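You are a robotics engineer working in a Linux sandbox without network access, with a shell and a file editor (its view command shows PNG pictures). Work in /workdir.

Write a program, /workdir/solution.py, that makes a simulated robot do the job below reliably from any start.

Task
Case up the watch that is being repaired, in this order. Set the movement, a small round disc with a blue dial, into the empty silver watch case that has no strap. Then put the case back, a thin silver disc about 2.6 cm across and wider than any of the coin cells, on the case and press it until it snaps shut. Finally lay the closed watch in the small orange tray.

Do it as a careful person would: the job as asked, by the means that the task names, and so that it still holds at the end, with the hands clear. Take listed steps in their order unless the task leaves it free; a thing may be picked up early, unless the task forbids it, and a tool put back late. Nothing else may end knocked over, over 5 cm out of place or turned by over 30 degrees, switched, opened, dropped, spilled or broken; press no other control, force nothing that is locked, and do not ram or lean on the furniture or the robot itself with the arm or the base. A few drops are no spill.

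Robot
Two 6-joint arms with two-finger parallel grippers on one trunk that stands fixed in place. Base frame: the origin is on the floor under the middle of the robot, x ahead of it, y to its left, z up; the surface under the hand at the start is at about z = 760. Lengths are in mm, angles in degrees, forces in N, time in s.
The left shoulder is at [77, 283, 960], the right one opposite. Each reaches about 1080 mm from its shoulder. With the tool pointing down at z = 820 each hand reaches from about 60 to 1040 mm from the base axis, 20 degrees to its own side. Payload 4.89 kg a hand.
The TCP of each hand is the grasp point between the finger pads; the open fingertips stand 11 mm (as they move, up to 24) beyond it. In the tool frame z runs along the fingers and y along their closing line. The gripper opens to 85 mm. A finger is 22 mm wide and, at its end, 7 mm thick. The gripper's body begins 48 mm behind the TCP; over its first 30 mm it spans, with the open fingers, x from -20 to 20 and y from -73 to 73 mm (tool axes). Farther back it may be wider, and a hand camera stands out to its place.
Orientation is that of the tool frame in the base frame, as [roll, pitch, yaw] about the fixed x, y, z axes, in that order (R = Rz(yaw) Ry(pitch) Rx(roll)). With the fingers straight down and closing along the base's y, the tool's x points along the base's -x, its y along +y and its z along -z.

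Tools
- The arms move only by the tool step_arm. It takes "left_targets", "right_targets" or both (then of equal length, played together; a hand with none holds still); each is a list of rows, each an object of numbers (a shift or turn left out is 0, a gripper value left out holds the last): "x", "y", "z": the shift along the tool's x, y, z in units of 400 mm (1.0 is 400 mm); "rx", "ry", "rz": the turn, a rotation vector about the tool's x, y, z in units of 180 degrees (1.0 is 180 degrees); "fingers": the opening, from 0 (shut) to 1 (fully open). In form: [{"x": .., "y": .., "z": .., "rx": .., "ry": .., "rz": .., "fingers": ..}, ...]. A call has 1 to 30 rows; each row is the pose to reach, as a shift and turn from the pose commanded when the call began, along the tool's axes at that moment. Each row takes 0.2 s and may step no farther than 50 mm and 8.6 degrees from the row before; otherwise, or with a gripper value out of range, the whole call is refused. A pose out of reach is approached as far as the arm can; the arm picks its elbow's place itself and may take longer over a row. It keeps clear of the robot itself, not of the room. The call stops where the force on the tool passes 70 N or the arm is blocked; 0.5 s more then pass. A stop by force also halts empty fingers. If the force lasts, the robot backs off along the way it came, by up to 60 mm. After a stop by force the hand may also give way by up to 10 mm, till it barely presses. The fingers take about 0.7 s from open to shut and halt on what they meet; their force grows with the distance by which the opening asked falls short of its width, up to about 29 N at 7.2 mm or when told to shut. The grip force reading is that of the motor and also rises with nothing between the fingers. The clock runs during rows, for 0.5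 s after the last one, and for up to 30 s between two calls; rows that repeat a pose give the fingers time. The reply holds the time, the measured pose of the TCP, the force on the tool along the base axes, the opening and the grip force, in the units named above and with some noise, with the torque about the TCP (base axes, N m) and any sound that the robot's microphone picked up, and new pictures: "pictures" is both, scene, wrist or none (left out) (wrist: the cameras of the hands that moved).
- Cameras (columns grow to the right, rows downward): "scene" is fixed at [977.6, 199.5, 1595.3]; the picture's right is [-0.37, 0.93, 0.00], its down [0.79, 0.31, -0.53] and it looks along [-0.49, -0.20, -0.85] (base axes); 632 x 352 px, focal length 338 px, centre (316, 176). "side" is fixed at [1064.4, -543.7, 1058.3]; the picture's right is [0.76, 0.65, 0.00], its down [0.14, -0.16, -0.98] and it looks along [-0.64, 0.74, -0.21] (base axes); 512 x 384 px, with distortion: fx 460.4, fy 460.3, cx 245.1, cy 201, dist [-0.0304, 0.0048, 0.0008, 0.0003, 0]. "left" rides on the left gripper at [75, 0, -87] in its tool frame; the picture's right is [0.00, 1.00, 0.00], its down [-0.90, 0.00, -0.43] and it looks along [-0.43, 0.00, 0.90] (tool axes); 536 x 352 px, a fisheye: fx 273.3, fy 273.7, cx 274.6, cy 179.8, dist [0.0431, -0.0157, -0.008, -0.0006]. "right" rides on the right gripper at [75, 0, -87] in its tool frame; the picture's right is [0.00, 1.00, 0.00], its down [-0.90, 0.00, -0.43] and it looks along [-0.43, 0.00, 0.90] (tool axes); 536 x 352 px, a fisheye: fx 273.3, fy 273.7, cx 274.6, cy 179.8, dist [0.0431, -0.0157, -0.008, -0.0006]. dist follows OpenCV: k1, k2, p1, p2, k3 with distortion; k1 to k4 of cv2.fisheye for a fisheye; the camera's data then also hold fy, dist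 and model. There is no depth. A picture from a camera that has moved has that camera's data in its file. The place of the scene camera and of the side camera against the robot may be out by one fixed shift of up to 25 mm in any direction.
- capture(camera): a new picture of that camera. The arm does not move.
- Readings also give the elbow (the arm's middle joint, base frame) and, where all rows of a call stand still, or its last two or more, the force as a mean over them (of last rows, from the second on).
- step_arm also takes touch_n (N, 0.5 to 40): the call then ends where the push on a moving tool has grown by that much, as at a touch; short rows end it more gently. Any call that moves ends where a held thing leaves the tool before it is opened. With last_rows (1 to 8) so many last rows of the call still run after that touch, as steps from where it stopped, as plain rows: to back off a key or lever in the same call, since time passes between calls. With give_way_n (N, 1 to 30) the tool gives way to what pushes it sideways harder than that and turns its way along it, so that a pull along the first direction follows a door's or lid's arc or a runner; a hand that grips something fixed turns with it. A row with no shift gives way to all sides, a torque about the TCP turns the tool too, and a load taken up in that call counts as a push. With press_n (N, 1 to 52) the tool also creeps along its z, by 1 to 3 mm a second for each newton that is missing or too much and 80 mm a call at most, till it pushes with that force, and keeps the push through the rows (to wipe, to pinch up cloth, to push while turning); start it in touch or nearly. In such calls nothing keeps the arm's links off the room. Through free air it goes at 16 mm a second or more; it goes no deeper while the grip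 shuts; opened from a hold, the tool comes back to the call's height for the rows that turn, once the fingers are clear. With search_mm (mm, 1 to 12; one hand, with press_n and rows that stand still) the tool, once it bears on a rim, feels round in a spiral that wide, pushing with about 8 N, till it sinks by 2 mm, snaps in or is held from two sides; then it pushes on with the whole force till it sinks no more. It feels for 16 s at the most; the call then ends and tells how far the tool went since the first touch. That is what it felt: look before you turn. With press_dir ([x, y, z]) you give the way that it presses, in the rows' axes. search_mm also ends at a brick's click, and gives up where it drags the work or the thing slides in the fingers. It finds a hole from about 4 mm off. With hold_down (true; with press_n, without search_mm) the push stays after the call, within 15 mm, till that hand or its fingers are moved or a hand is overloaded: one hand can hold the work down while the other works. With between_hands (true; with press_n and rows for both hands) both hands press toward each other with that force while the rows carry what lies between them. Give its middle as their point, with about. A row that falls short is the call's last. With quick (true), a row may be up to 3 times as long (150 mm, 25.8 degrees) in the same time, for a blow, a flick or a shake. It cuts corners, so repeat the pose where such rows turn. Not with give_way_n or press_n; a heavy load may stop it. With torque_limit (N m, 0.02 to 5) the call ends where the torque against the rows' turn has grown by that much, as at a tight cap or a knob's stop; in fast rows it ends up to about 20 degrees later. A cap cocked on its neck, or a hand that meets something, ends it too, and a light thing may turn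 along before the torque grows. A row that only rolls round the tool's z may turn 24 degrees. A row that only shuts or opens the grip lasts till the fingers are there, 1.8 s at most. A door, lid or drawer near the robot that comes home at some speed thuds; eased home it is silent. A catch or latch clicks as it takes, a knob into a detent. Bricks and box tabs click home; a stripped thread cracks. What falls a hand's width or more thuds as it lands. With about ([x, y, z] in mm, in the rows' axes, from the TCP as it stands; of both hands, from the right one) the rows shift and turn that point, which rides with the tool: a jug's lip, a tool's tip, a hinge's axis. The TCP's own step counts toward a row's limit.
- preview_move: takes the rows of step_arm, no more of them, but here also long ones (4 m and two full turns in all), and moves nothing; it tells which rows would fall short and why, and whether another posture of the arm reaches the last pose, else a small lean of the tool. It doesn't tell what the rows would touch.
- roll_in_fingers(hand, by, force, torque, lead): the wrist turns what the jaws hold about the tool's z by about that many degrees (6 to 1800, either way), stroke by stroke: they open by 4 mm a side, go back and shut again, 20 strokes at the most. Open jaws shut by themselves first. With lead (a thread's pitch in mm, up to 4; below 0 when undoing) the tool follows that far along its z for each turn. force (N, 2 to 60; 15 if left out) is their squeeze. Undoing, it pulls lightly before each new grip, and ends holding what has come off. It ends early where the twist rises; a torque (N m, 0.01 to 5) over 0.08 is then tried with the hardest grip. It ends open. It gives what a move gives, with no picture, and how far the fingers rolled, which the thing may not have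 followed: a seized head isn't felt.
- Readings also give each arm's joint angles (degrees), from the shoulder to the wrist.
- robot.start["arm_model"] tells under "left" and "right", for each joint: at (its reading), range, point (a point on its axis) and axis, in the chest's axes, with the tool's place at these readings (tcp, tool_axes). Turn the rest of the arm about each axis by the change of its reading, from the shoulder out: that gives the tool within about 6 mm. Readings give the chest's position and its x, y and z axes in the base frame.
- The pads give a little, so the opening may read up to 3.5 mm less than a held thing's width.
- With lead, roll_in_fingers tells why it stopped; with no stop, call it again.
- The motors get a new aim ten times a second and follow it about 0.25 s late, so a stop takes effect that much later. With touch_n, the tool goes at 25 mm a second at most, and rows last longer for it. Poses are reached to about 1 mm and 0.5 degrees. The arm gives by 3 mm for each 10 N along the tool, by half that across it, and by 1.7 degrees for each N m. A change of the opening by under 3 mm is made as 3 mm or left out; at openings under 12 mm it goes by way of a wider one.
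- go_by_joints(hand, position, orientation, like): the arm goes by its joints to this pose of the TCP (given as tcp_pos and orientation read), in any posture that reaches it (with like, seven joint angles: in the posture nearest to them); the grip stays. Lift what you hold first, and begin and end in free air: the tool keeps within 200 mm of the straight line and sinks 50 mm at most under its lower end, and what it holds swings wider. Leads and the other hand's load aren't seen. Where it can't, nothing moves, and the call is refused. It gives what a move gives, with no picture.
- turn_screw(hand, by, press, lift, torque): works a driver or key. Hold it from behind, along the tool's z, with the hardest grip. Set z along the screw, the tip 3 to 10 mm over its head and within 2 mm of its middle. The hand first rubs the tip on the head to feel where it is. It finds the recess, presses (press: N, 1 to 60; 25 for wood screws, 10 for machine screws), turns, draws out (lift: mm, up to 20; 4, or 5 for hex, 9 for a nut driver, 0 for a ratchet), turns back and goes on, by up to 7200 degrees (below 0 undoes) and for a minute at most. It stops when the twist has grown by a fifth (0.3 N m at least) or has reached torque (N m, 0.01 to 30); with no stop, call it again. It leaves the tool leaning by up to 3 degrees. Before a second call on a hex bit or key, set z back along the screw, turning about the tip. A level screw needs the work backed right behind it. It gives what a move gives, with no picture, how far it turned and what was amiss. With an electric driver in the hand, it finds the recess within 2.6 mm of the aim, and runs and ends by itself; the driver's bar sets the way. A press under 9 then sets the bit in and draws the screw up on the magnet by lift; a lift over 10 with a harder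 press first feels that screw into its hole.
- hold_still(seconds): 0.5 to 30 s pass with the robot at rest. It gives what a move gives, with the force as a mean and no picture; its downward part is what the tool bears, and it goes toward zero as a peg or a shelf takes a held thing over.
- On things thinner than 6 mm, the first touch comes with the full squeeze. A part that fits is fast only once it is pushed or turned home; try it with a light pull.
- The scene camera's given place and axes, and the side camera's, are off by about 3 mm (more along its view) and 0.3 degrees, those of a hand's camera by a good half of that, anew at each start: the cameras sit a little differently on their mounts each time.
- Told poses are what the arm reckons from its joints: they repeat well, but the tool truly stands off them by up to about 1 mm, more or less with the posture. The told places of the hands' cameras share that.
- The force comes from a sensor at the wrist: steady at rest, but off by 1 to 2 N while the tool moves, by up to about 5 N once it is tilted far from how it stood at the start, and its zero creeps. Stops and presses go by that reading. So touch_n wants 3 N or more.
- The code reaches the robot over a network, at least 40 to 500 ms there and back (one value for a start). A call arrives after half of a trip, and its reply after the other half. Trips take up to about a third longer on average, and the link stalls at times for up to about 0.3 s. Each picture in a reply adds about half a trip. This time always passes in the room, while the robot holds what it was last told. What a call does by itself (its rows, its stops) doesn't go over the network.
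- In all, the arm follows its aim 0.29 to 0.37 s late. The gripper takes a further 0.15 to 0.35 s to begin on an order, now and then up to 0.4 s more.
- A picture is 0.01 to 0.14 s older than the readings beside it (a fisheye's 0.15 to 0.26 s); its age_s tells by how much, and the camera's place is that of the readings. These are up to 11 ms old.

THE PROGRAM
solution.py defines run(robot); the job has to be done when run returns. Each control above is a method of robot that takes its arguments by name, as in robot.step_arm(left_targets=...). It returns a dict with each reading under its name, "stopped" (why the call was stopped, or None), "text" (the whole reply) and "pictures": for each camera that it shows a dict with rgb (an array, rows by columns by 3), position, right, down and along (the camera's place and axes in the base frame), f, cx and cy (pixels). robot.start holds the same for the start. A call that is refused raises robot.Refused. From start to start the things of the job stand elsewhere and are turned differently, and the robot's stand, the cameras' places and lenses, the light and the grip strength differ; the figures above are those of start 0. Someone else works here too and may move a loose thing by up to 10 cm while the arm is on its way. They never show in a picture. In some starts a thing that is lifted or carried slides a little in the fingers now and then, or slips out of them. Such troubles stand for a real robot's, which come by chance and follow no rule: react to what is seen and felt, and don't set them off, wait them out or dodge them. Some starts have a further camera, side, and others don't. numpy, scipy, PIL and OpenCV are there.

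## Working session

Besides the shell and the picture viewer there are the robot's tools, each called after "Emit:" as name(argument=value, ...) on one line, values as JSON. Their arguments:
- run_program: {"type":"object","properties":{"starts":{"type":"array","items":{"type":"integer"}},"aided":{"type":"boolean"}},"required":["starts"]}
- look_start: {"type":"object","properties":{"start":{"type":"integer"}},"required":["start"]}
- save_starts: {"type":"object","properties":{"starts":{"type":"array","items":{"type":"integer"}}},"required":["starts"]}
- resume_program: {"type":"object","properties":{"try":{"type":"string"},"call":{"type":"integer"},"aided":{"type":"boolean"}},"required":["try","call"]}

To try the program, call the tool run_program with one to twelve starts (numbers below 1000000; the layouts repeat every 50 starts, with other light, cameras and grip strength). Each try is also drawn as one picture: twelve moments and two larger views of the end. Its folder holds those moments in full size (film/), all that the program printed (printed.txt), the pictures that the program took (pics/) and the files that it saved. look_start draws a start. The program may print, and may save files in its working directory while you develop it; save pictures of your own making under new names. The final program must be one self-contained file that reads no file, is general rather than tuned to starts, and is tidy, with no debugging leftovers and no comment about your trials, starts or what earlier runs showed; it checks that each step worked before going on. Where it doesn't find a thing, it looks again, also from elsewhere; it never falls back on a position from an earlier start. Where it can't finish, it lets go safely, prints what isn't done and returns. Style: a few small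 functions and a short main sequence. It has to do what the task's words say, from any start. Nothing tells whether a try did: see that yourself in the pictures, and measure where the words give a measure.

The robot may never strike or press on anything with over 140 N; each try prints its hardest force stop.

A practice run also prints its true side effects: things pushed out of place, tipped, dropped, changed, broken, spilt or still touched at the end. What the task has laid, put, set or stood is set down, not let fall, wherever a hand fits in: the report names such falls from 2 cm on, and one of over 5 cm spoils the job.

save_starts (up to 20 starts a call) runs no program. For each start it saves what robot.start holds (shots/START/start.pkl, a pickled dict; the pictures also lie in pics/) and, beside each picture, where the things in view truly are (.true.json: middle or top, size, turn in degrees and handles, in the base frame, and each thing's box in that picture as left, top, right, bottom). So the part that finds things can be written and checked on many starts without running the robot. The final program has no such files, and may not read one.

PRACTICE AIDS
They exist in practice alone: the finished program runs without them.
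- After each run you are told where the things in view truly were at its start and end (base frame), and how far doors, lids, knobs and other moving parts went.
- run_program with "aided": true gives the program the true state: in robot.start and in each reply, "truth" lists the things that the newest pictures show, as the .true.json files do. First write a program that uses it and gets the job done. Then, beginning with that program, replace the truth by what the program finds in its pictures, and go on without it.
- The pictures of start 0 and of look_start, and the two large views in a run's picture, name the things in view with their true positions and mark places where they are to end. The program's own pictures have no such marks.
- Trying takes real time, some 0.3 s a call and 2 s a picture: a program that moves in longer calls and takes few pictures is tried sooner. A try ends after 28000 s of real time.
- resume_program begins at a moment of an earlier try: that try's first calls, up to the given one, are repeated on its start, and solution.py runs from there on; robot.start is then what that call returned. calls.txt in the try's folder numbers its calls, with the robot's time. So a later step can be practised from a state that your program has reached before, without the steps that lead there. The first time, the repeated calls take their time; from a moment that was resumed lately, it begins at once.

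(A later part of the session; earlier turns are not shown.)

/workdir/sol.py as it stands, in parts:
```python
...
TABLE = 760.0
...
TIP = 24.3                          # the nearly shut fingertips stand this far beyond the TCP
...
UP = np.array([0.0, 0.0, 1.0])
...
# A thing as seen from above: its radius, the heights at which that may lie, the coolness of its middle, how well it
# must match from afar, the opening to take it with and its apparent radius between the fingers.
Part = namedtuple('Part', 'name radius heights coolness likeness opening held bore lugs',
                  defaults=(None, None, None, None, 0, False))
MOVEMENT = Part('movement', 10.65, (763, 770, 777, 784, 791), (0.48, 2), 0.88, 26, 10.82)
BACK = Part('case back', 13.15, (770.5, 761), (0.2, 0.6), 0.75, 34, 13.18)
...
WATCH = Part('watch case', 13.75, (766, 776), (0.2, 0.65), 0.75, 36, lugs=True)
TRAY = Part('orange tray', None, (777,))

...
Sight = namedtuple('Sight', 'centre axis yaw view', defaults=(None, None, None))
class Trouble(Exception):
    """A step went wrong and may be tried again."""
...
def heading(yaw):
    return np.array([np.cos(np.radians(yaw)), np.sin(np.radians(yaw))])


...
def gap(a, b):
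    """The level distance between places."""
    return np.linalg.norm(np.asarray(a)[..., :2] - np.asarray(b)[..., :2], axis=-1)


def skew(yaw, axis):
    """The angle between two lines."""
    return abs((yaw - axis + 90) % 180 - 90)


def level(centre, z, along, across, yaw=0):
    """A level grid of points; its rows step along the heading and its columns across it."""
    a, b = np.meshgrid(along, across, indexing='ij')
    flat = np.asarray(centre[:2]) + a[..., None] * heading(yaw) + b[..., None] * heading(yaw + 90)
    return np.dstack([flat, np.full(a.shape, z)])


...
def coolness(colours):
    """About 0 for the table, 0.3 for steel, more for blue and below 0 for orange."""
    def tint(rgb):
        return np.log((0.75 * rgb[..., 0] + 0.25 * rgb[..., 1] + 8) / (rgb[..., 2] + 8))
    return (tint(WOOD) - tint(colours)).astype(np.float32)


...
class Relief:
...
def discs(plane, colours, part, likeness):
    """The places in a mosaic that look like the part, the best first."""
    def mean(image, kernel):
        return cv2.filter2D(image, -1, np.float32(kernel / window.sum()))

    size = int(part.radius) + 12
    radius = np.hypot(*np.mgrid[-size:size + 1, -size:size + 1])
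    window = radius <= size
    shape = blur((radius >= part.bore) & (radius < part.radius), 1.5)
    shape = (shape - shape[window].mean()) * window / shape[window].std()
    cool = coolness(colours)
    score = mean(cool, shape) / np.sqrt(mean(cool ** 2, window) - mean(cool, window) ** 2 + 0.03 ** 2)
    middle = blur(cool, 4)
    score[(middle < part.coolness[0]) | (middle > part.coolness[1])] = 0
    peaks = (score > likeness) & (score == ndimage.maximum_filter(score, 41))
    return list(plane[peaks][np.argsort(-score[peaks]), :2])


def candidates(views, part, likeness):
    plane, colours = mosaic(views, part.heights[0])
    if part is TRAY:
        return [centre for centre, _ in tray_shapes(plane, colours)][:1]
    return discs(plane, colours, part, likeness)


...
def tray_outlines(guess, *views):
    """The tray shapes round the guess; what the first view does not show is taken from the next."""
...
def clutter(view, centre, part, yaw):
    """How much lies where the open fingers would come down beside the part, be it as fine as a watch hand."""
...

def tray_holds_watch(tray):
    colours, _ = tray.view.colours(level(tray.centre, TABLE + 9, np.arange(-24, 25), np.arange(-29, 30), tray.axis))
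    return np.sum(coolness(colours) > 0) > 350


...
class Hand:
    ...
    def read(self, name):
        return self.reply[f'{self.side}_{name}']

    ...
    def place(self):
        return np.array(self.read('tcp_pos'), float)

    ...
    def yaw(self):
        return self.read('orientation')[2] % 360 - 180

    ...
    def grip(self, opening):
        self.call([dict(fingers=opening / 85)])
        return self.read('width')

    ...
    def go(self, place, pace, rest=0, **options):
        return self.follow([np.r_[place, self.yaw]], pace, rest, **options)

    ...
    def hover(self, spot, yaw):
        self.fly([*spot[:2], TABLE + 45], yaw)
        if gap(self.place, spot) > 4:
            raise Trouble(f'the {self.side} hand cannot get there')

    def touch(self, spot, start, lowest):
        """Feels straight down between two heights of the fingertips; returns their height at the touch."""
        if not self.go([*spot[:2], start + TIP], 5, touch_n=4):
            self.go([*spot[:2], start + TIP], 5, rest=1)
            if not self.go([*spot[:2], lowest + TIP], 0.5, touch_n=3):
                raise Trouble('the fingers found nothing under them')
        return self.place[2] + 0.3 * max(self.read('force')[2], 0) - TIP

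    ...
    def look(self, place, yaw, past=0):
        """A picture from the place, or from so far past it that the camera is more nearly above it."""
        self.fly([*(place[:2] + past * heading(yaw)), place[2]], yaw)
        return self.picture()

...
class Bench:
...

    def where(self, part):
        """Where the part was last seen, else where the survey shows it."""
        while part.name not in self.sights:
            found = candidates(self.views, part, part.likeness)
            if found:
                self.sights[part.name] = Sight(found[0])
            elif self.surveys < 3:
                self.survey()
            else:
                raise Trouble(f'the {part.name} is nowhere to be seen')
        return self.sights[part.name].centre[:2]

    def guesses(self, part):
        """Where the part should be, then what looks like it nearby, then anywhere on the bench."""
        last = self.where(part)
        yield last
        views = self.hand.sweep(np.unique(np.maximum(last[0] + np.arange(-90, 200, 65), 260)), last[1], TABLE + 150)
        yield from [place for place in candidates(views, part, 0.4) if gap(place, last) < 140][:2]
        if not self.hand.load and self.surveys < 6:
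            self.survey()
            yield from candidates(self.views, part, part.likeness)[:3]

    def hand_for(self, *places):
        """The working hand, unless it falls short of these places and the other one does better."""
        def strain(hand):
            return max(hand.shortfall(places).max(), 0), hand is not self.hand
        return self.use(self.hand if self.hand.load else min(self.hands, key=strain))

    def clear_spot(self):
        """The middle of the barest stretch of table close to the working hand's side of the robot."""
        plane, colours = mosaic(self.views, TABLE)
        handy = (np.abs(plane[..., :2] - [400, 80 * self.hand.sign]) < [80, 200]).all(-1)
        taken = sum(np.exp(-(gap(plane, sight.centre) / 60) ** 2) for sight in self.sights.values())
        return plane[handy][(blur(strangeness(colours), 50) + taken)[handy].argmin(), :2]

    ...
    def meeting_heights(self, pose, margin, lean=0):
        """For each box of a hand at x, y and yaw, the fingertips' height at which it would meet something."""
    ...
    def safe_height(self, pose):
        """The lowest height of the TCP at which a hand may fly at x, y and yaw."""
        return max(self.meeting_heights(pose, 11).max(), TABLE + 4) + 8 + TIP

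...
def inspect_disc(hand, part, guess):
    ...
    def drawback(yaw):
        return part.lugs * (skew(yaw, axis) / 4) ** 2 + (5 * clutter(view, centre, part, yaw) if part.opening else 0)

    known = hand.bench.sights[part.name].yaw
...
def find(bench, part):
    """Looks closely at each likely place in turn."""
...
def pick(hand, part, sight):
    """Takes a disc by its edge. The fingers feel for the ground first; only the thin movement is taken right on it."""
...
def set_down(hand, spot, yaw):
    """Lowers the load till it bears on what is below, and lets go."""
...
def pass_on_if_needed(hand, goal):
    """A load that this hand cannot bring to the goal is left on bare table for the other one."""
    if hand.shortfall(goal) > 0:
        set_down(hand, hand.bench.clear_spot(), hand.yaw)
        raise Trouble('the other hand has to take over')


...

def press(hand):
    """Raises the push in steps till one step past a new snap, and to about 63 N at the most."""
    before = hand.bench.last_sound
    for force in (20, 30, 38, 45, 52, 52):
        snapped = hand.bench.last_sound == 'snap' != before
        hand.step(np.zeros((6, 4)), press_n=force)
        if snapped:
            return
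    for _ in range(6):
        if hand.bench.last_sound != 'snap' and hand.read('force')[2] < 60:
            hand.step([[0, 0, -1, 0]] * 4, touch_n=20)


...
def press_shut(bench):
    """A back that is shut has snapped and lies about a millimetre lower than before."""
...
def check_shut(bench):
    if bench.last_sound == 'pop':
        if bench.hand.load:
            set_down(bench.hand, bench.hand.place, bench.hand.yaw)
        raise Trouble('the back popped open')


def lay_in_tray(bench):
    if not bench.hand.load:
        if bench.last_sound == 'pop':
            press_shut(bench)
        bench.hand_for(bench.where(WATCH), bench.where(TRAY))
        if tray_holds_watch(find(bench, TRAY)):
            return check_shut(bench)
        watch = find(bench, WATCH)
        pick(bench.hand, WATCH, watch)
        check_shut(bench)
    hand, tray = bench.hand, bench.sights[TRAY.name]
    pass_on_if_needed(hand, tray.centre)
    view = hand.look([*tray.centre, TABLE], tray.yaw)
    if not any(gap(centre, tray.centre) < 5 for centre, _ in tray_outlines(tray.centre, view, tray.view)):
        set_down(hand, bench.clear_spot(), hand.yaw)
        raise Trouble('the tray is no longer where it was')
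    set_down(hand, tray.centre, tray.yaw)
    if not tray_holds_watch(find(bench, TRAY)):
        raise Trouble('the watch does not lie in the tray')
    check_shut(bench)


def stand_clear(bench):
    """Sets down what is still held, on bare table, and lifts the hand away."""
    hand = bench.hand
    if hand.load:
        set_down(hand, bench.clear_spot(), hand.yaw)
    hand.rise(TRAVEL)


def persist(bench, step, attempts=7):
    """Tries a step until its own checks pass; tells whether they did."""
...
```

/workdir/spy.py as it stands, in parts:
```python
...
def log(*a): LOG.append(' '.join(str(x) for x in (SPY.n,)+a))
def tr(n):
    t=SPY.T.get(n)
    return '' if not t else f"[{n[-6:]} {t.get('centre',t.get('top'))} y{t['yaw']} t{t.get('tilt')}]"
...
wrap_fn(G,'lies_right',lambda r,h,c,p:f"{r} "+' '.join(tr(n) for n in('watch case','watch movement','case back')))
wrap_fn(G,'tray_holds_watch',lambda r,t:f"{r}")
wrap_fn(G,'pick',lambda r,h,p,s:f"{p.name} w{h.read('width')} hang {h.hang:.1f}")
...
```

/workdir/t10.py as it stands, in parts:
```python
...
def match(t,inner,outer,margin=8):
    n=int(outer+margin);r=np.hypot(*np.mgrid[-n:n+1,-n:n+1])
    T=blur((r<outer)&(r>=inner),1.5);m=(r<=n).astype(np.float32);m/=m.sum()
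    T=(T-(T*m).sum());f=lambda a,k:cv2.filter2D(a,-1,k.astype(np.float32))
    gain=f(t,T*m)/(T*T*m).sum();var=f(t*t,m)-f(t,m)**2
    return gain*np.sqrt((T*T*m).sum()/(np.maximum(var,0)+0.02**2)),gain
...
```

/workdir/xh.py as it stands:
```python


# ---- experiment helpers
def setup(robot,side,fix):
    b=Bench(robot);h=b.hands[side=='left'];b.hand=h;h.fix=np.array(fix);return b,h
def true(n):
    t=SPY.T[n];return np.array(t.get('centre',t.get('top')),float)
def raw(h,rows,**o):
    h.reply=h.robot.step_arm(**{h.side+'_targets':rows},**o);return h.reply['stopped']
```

View /workdir/v/a.png

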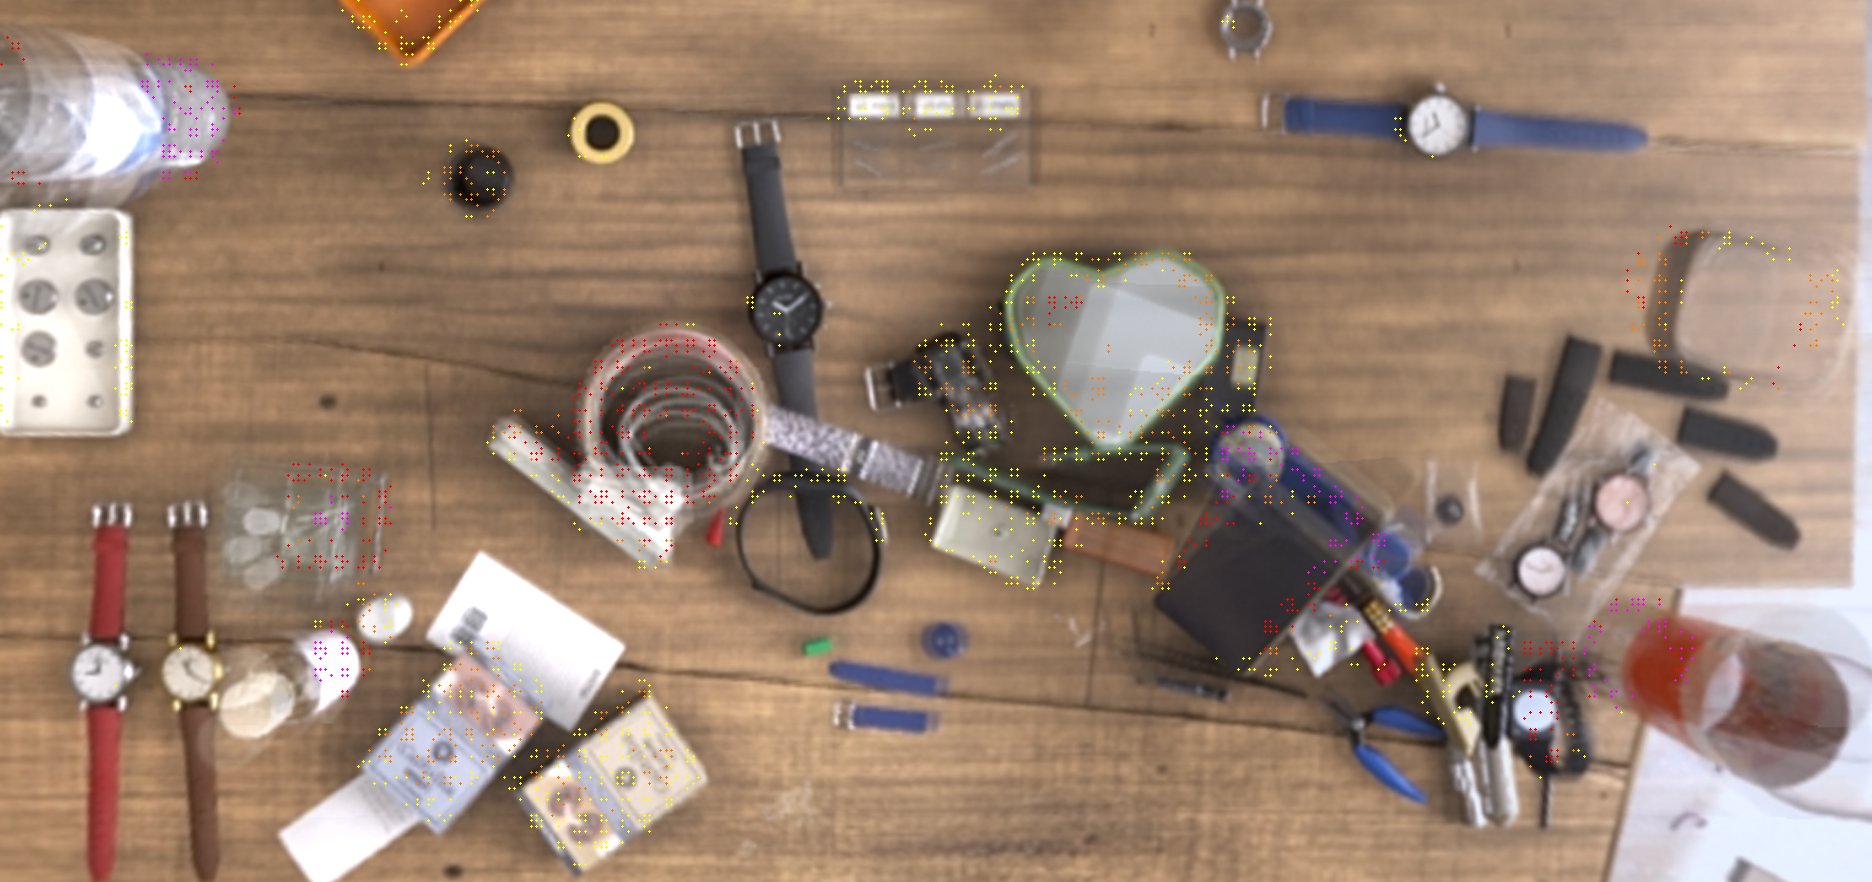

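```bash
cd /workdir; python3 - <<'E'
s=open('sol.py').read()
def rep(a,b):
    global s
    assert s.count(a)==1,a
    s=s.replace(a,b)
rep('''        """The lowest height of the TCP at which a hand may fly at x, y and yaw."""
        return max(self.meeting_heights(pose, 11).max(), TABLE + 4) + 8 + TIP''','''        """The lowest height of the TCP at which a hand may fly at x, y and yaw. Low, clear things may go unseen."""
        return max(self.meeting_heights(pose, 11).max(), TABLE + 19) + 8 + TIP''')
rep('''# must match from afar, the opening to take it with and its apparent radius between the fingers.
Part = namedtuple('Part', 'name radius heights coolness likeness opening held bore lugs',
                  defaults=(None, None, None, None, 0, False))
MOVEMENT = Part('movement', 10.65, (763, 770, 777, 784, 791), (0.48, 2), 0.88, 26, 10.82)''','''# must match from afar, the opening to take it with, its apparent radius between the fingers, the radius of its hollow
# and the width of table round it that counts in the match.
Part = namedtuple('Part', 'name radius heights coolness likeness opening held bore surround lugs',
                  defaults=(None, None, None, None, 0, 12, False))
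MOVEMENT = Part('movement', 10.65, (763, 770, 777, 784, 791), (0.48, 2), 0.87, 26, 10.82, surround=6)''')
rep("size = int(part.radius) + 12","size = int(part.radius) + part.surround")
rep('''    def where(self, part):
        """Where the part was last seen, else where the survey shows it."""
        while part.name not in self.sights:
            found = candidates(self.views, part, part.likeness)
''','''    def surveyed(self, part):
        """The places where the last survey shows the part; each further survey accepts a poorer match."""
        return candidates(self.views, part, part.likeness * 0.88 ** (self.surveys - 1))

    def where(self, part):
        """Where the part was last seen, else where the survey shows it."""
        while part.name not in self.sights:
            found = self.surveyed(part)
''')
rep("yield from candidates(self.views, part, part.likeness)[:3]","yield from self.surveyed(part)[:3]")
rep("TRAY = Part('orange tray', None, (777,))","TRAY = Part('orange tray', None, (777,), likeness=1)")
rep('''        if not self.go([*spot[:2], start + TIP], 5, touch_n=4):
            self.go([*spot[:2], start + TIP], 5, rest=1)
            if not self.go([*spot[:2], lowest + TIP], 0.5, touch_n=3):
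                raise Trouble('the fingers found nothing under them')
''','''        if self.go([*spot[:2], start + TIP], 5, touch_n=4):
            aside = np.r_[heading(self.yaw + 90), 0] * (self.read('width') / 2 + 5)
            self.bench.obstacles = np.vstack([self.bench.obstacles, self.place - TIP * UP + [aside, -aside]])
            raise Trouble('something is in the way of the fingers')
        self.go([*spot[:2], start + TIP], 5, rest=1)
        if not self.go([*spot[:2], lowest + TIP], 0.5, touch_n=3):
            raise Trouble('the fingers found nothing under them')
''')
rep('''        return part.lugs * (skew(yaw, axis) / 4) ** 2 + (5 * clutter(view, centre, part, yaw) if part.opening else 0)
''','''        on_lugs = part.lugs * (skew(yaw, axis) / 4) ** 2
        return on_lugs + 5 * clutter(view, centre, part, yaw) if part.opening else min(on_lugs, 15)
''')
rep('''def tray_holds_watch(tray):
    colours, _ = tray.view.colours(level(tray.centre, TABLE + 9, np.arange(-24, 25), np.arange(-29, 30), tray.axis))
    return np.sum(coolness(colours) > 0) > 350
''','''def watch_in_tray(tray):
    """The middle of the steel that shows in the tray, if there is about as much of it as a watch has."""
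    plane = level(tray.centre, TABLE + 11, np.arange(-24, 25), np.arange(-29, 30), tray.axis)
    steel = plane[coolness(tray.view.colours(plane)[0]) > 0]
    return steel[:, :2].mean(0) if len(steel) > 350 else None
''')
a=s.index("def lay_in_tray(bench):");b=s.index("def stand_clear(bench):")
s=s[:a]+'''def lay_in_tray(bench):
    if not bench.hand.load:
        if bench.last_sound == 'pop':
            press_shut(bench)
        bench.hand_for(bench.where(WATCH), bench.where(TRAY))
        if watch_in_tray(find(bench, TRAY)) is None:
            watch = find(bench, WATCH)
            pick(bench.hand, WATCH, watch)
            check_shut(bench)
    if bench.hand.load:
        put_in_tray(bench.hand, bench.sights[TRAY.name])
    tray = find(bench, TRAY)
    spot = watch_in_tray(tray)
    if spot is None:
        raise Trouble('the watch does not lie in the tray')
    if gap(spot, tray.centre) > 8:
        slide_to_middle(bench.hand, spot, tray)
        raise Trouble("the watch lay against the tray's wall")
    check_shut(bench)


'''+s[b:]
rep('''def press(hand):''','''def put_in_tray(hand, tray):
    """Sets the watch down in the tray's middle, after a look whether the tray is still there."""
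    pass_on_if_needed(hand, tray.centre)
    view = hand.look([*tray.centre, TABLE], tray.yaw)
    if not any(gap(centre, tray.centre) < 5 for centre, _ in tray_outlines(tray.centre, view, tray.view)):
        set_down(hand, hand.bench.clear_spot(), hand.yaw)
        raise Trouble('the tray is no longer where it was')
    set_down(hand, tray.centre, tray.yaw)


def slide_to_middle(hand, spot, tray):
    """Draws a watch that may lean on the tray's wall to the middle, under lightly pressing fingertips."""
    hand.grip(0)
    hand.hover(spot, tray.yaw)
    hand.touch(spot, TABLE + 25, TABLE + 5)
    hand.go([*tray.centre, hand.place[2]], 1, press_n=3)
    hand.bench.sights[WATCH.name] = Sight(tray.centre)


def press(hand):''')
open('sol.py','w').write(s)
s=open('spy.py').read()
s=s.replace("'tray_holds_watch',lambda r,t:f\"{r}\"","'watch_in_tray',lambda r,t:f\"{None if r is None else r-t.centre} {tr('watch case')}\"")
open('spy.py','w').write(s)
E
cat > x14.py <<'E'

def _run(robot):
    b,h=setup(robot,'left',FIX)
    b.views=[];b.surveys=1;b.last_sound='snap'
    b.sights={'orange tray':Sight(np.array([395.,49])),'watch case':Sight(np.array([394.,48]))}
    log(persist(b,lay_in_tray));persist(b,stand_clear)
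E
echo "FIX=$(grep fit_camera runs/049_start27/log.txt | sed -E 's/.*\[ *//; s/ *\]//; s/ +/,/g')" >> x14.py; tail -1 x14.py; cat sol.py spy.py xh.py x14.py > solution.py
```

```text
FIX=-0.06,0.02,-0.07,-1.01,-1.12,-3.41
```

Emit:
resume_program(try="049_start27", call=249, aided=true)

```text
start 27: the program ran to its end; ended at 385 s after 24 calls; force stops 0; side effects: none; picture: runs/050_start27/film.png
truly, at the start (base frame, mm): watch movement middle [805.0, 84.0, 762.0], turned 69.0 degrees; watch case well top [283.0, 37.0, 763.0], turned 101.0 degrees; watch case middle [283.0, 37.0, 763.0], turned 179.0 degrees; orange parts tray top [396.0, 49.0, 763.0], turned 139.0 degrees; tape roll middle [683.0, -97.0, 784.0], turned 90.0 degrees; display stand middle [697.0, -124.0, 794.0], turned 52.0 degrees; eyeglass loupe middle [550.0, -200.0, 776.0], turned 90.0 degrees; black chronograph middle [624.0, -31.0, 766.0], turned 99.0 degrees; movement holder middle [525.0, -135.0, 765.0], turned 90.0 degrees; black watch short strap middle [567.0, -41.0, 762.0], turned to 0.6 degrees (shut -100.0, open 35.0); mesh strap middle [692.0, -29.0, 764.0], turned 70.0 degrees; lid middle [816.0, 439.0, 968.0], turned 70.0 degrees; black watch long strap middle [697.0, -21.0, 762.0], turned to -0.3 degrees (shut -100.0, open 35.0); red nozzle middle [745.0, -69.0, 764.0], turned 155.0 degrees; fitness band middle [753.0, -20.0, 769.0], turned 82.0 degrees; press lever middle [738.0, 267.0, 850.0], turned to 0.0 degrees (shut -59.0, open 7.0)
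truly, at the end (base frame, mm): watch movement middle [392.0, 44.0, 769.0], turned 155.0 degrees; watch case well top [392.0, 44.0, 767.0], turned 147.0 degrees; watch case middle [392.0, 44.0, 767.0], turned -135.0 degrees; orange parts tray top [396.0, 49.0, 763.0], turned 139.0 degrees; lid middle [515.0, -375.0, 970.0], turned 90.0 degrees; small spray bottle trigger middle [773.0, -648.0, 940.0], turned to -0.0 degrees (shut 0.0, open 20.0); case back middle [392.0, 44.0, 772.0], turned 146.0 degrees; parts tray middle [396.0, 49.0, 769.0], turned 135.0 degrees; lid middle [817.0, -283.0, 860.0], turned 170.0 degrees; bar box lid middle [529.0, 50.0, 777.0], turned to -0.0 degrees (shut 0.0, open 170.0); spring bar box middle [528.0, 50.0, 768.0], turned 90.0 degrees; long spring bar middle [533.0, 85.0, 765.0], turned 130.0 degrees; medium spring bar middle [533.0, 49.0, 765.0], turned 102.0 degrees; long spring bar middle [544.0, 85.0, 765.0], turned 116.0 degrees; medium spring bar middle [544.0, 49.0, 765.0], turned 88.0 degrees; short spring bar middle [533.0, 13.0, 765.0], turned 74.0 degrees
truly, parts that move: black watch short strap turns from -100 (shut) to 35 (open) degrees: 0.6 at the start, 0.6 to 0.6 on the way, 0.6 at the end; black watch long strap turns from -100 (shut) to 35 (open) degrees: -0.3 at the start, -0.3 to -0.3 on the way, -0.3 at the end; press lever turns from -59 (shut) to 7 (open) degrees: 0 at the start, 0 to 0 on the way, 0 at the end; blue watch long strap turns from -100 (shut) to 35 (open) degrees: -0.1 at the start, -0.1 to -0.1 on the way, -0.1 at the end; leather strap middle turns from -70 (shut) to 70 (open) degrees: 0 at the start, 0 to 0 on the way, 0 at the end; worn strap end turns from -70 (shut) to 70 (open) degrees: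 -0 at the start, -0 to -0 on the way, -0 at the end; mint pack lid turns from 0 (shut) to 130 (open) degrees: -0 at the start, -0 to -0 on the way, -0 at the end; clove pack lid turns from 0 (shut) to 130 (open) degrees: 0 at the start, 0 to 0 on the way, 0 at the end
14 Trouble: the watch lay against the tray's wall.
```

```bash
cd /workdir; cut -c1-250 runs/050_start27/log.txt
```

```text
4 inspect_tray (array([395.25,  48.75]), 45.0, np.int64(45)) [s tray [396.0, 49.0, 763.0] y139.0 tNone]
4 watch_in_tray [-6.69 -7.12] [h case [389.0, 41.0, 772.0] y-135.0 t22]
7 inspect_tray (array([395. ,  48.5]), 45.0, np.int64(45)) [s tray [396.0, 49.0, 763.0] y139.0 tNone]
7 watch_in_tray [-6.55 -6.93] [h case [389.0, 41.0, 772.0] y-135.0 t22]
13 touch 779.41 at [388.6  41.4 803.5] off [ 0.14 -0.17]
14 step press {'press_n': 3} [-0.6, -0.4, 1.8] [394.7  48.1 795.1]
14 PRINT Trouble: the watch lay against the tray's wall.
20 inspect_tray (array([395.,  49.]), 45.0, np.int64(45)) [s tray [396.0, 49.0, 763.0] y139.0 tNone]
20 watch_in_tray [-3.55 -5.44] [h case [392.0, 44.0, 767.0] y-135.0 t0]
23 inspect_tray (array([395.,  49.]), 45.0, np.int64(45)) [s tray [396.0, 49.0, 763.0] y139.0 tNone]
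23 watch_in_tray [-3.75 -5.59] [h case [392.0, 44.0, 767.0] y-135.0 t0]
23 True
24 cpu 0 [h case [392.0, 44.0, 767.0] y-135.0 t0] [s tray [396.0, 49.0, 763.0] y139.0 tNone] [e back [392.0, 44.0, 772.0] y146.0 t0] [vement [392.0, 44.0, 769.0] y155.0 t6]
```

```bash
cd /workdir; cat sol.py spy.py > solution.py
```

```text
(no output)
```

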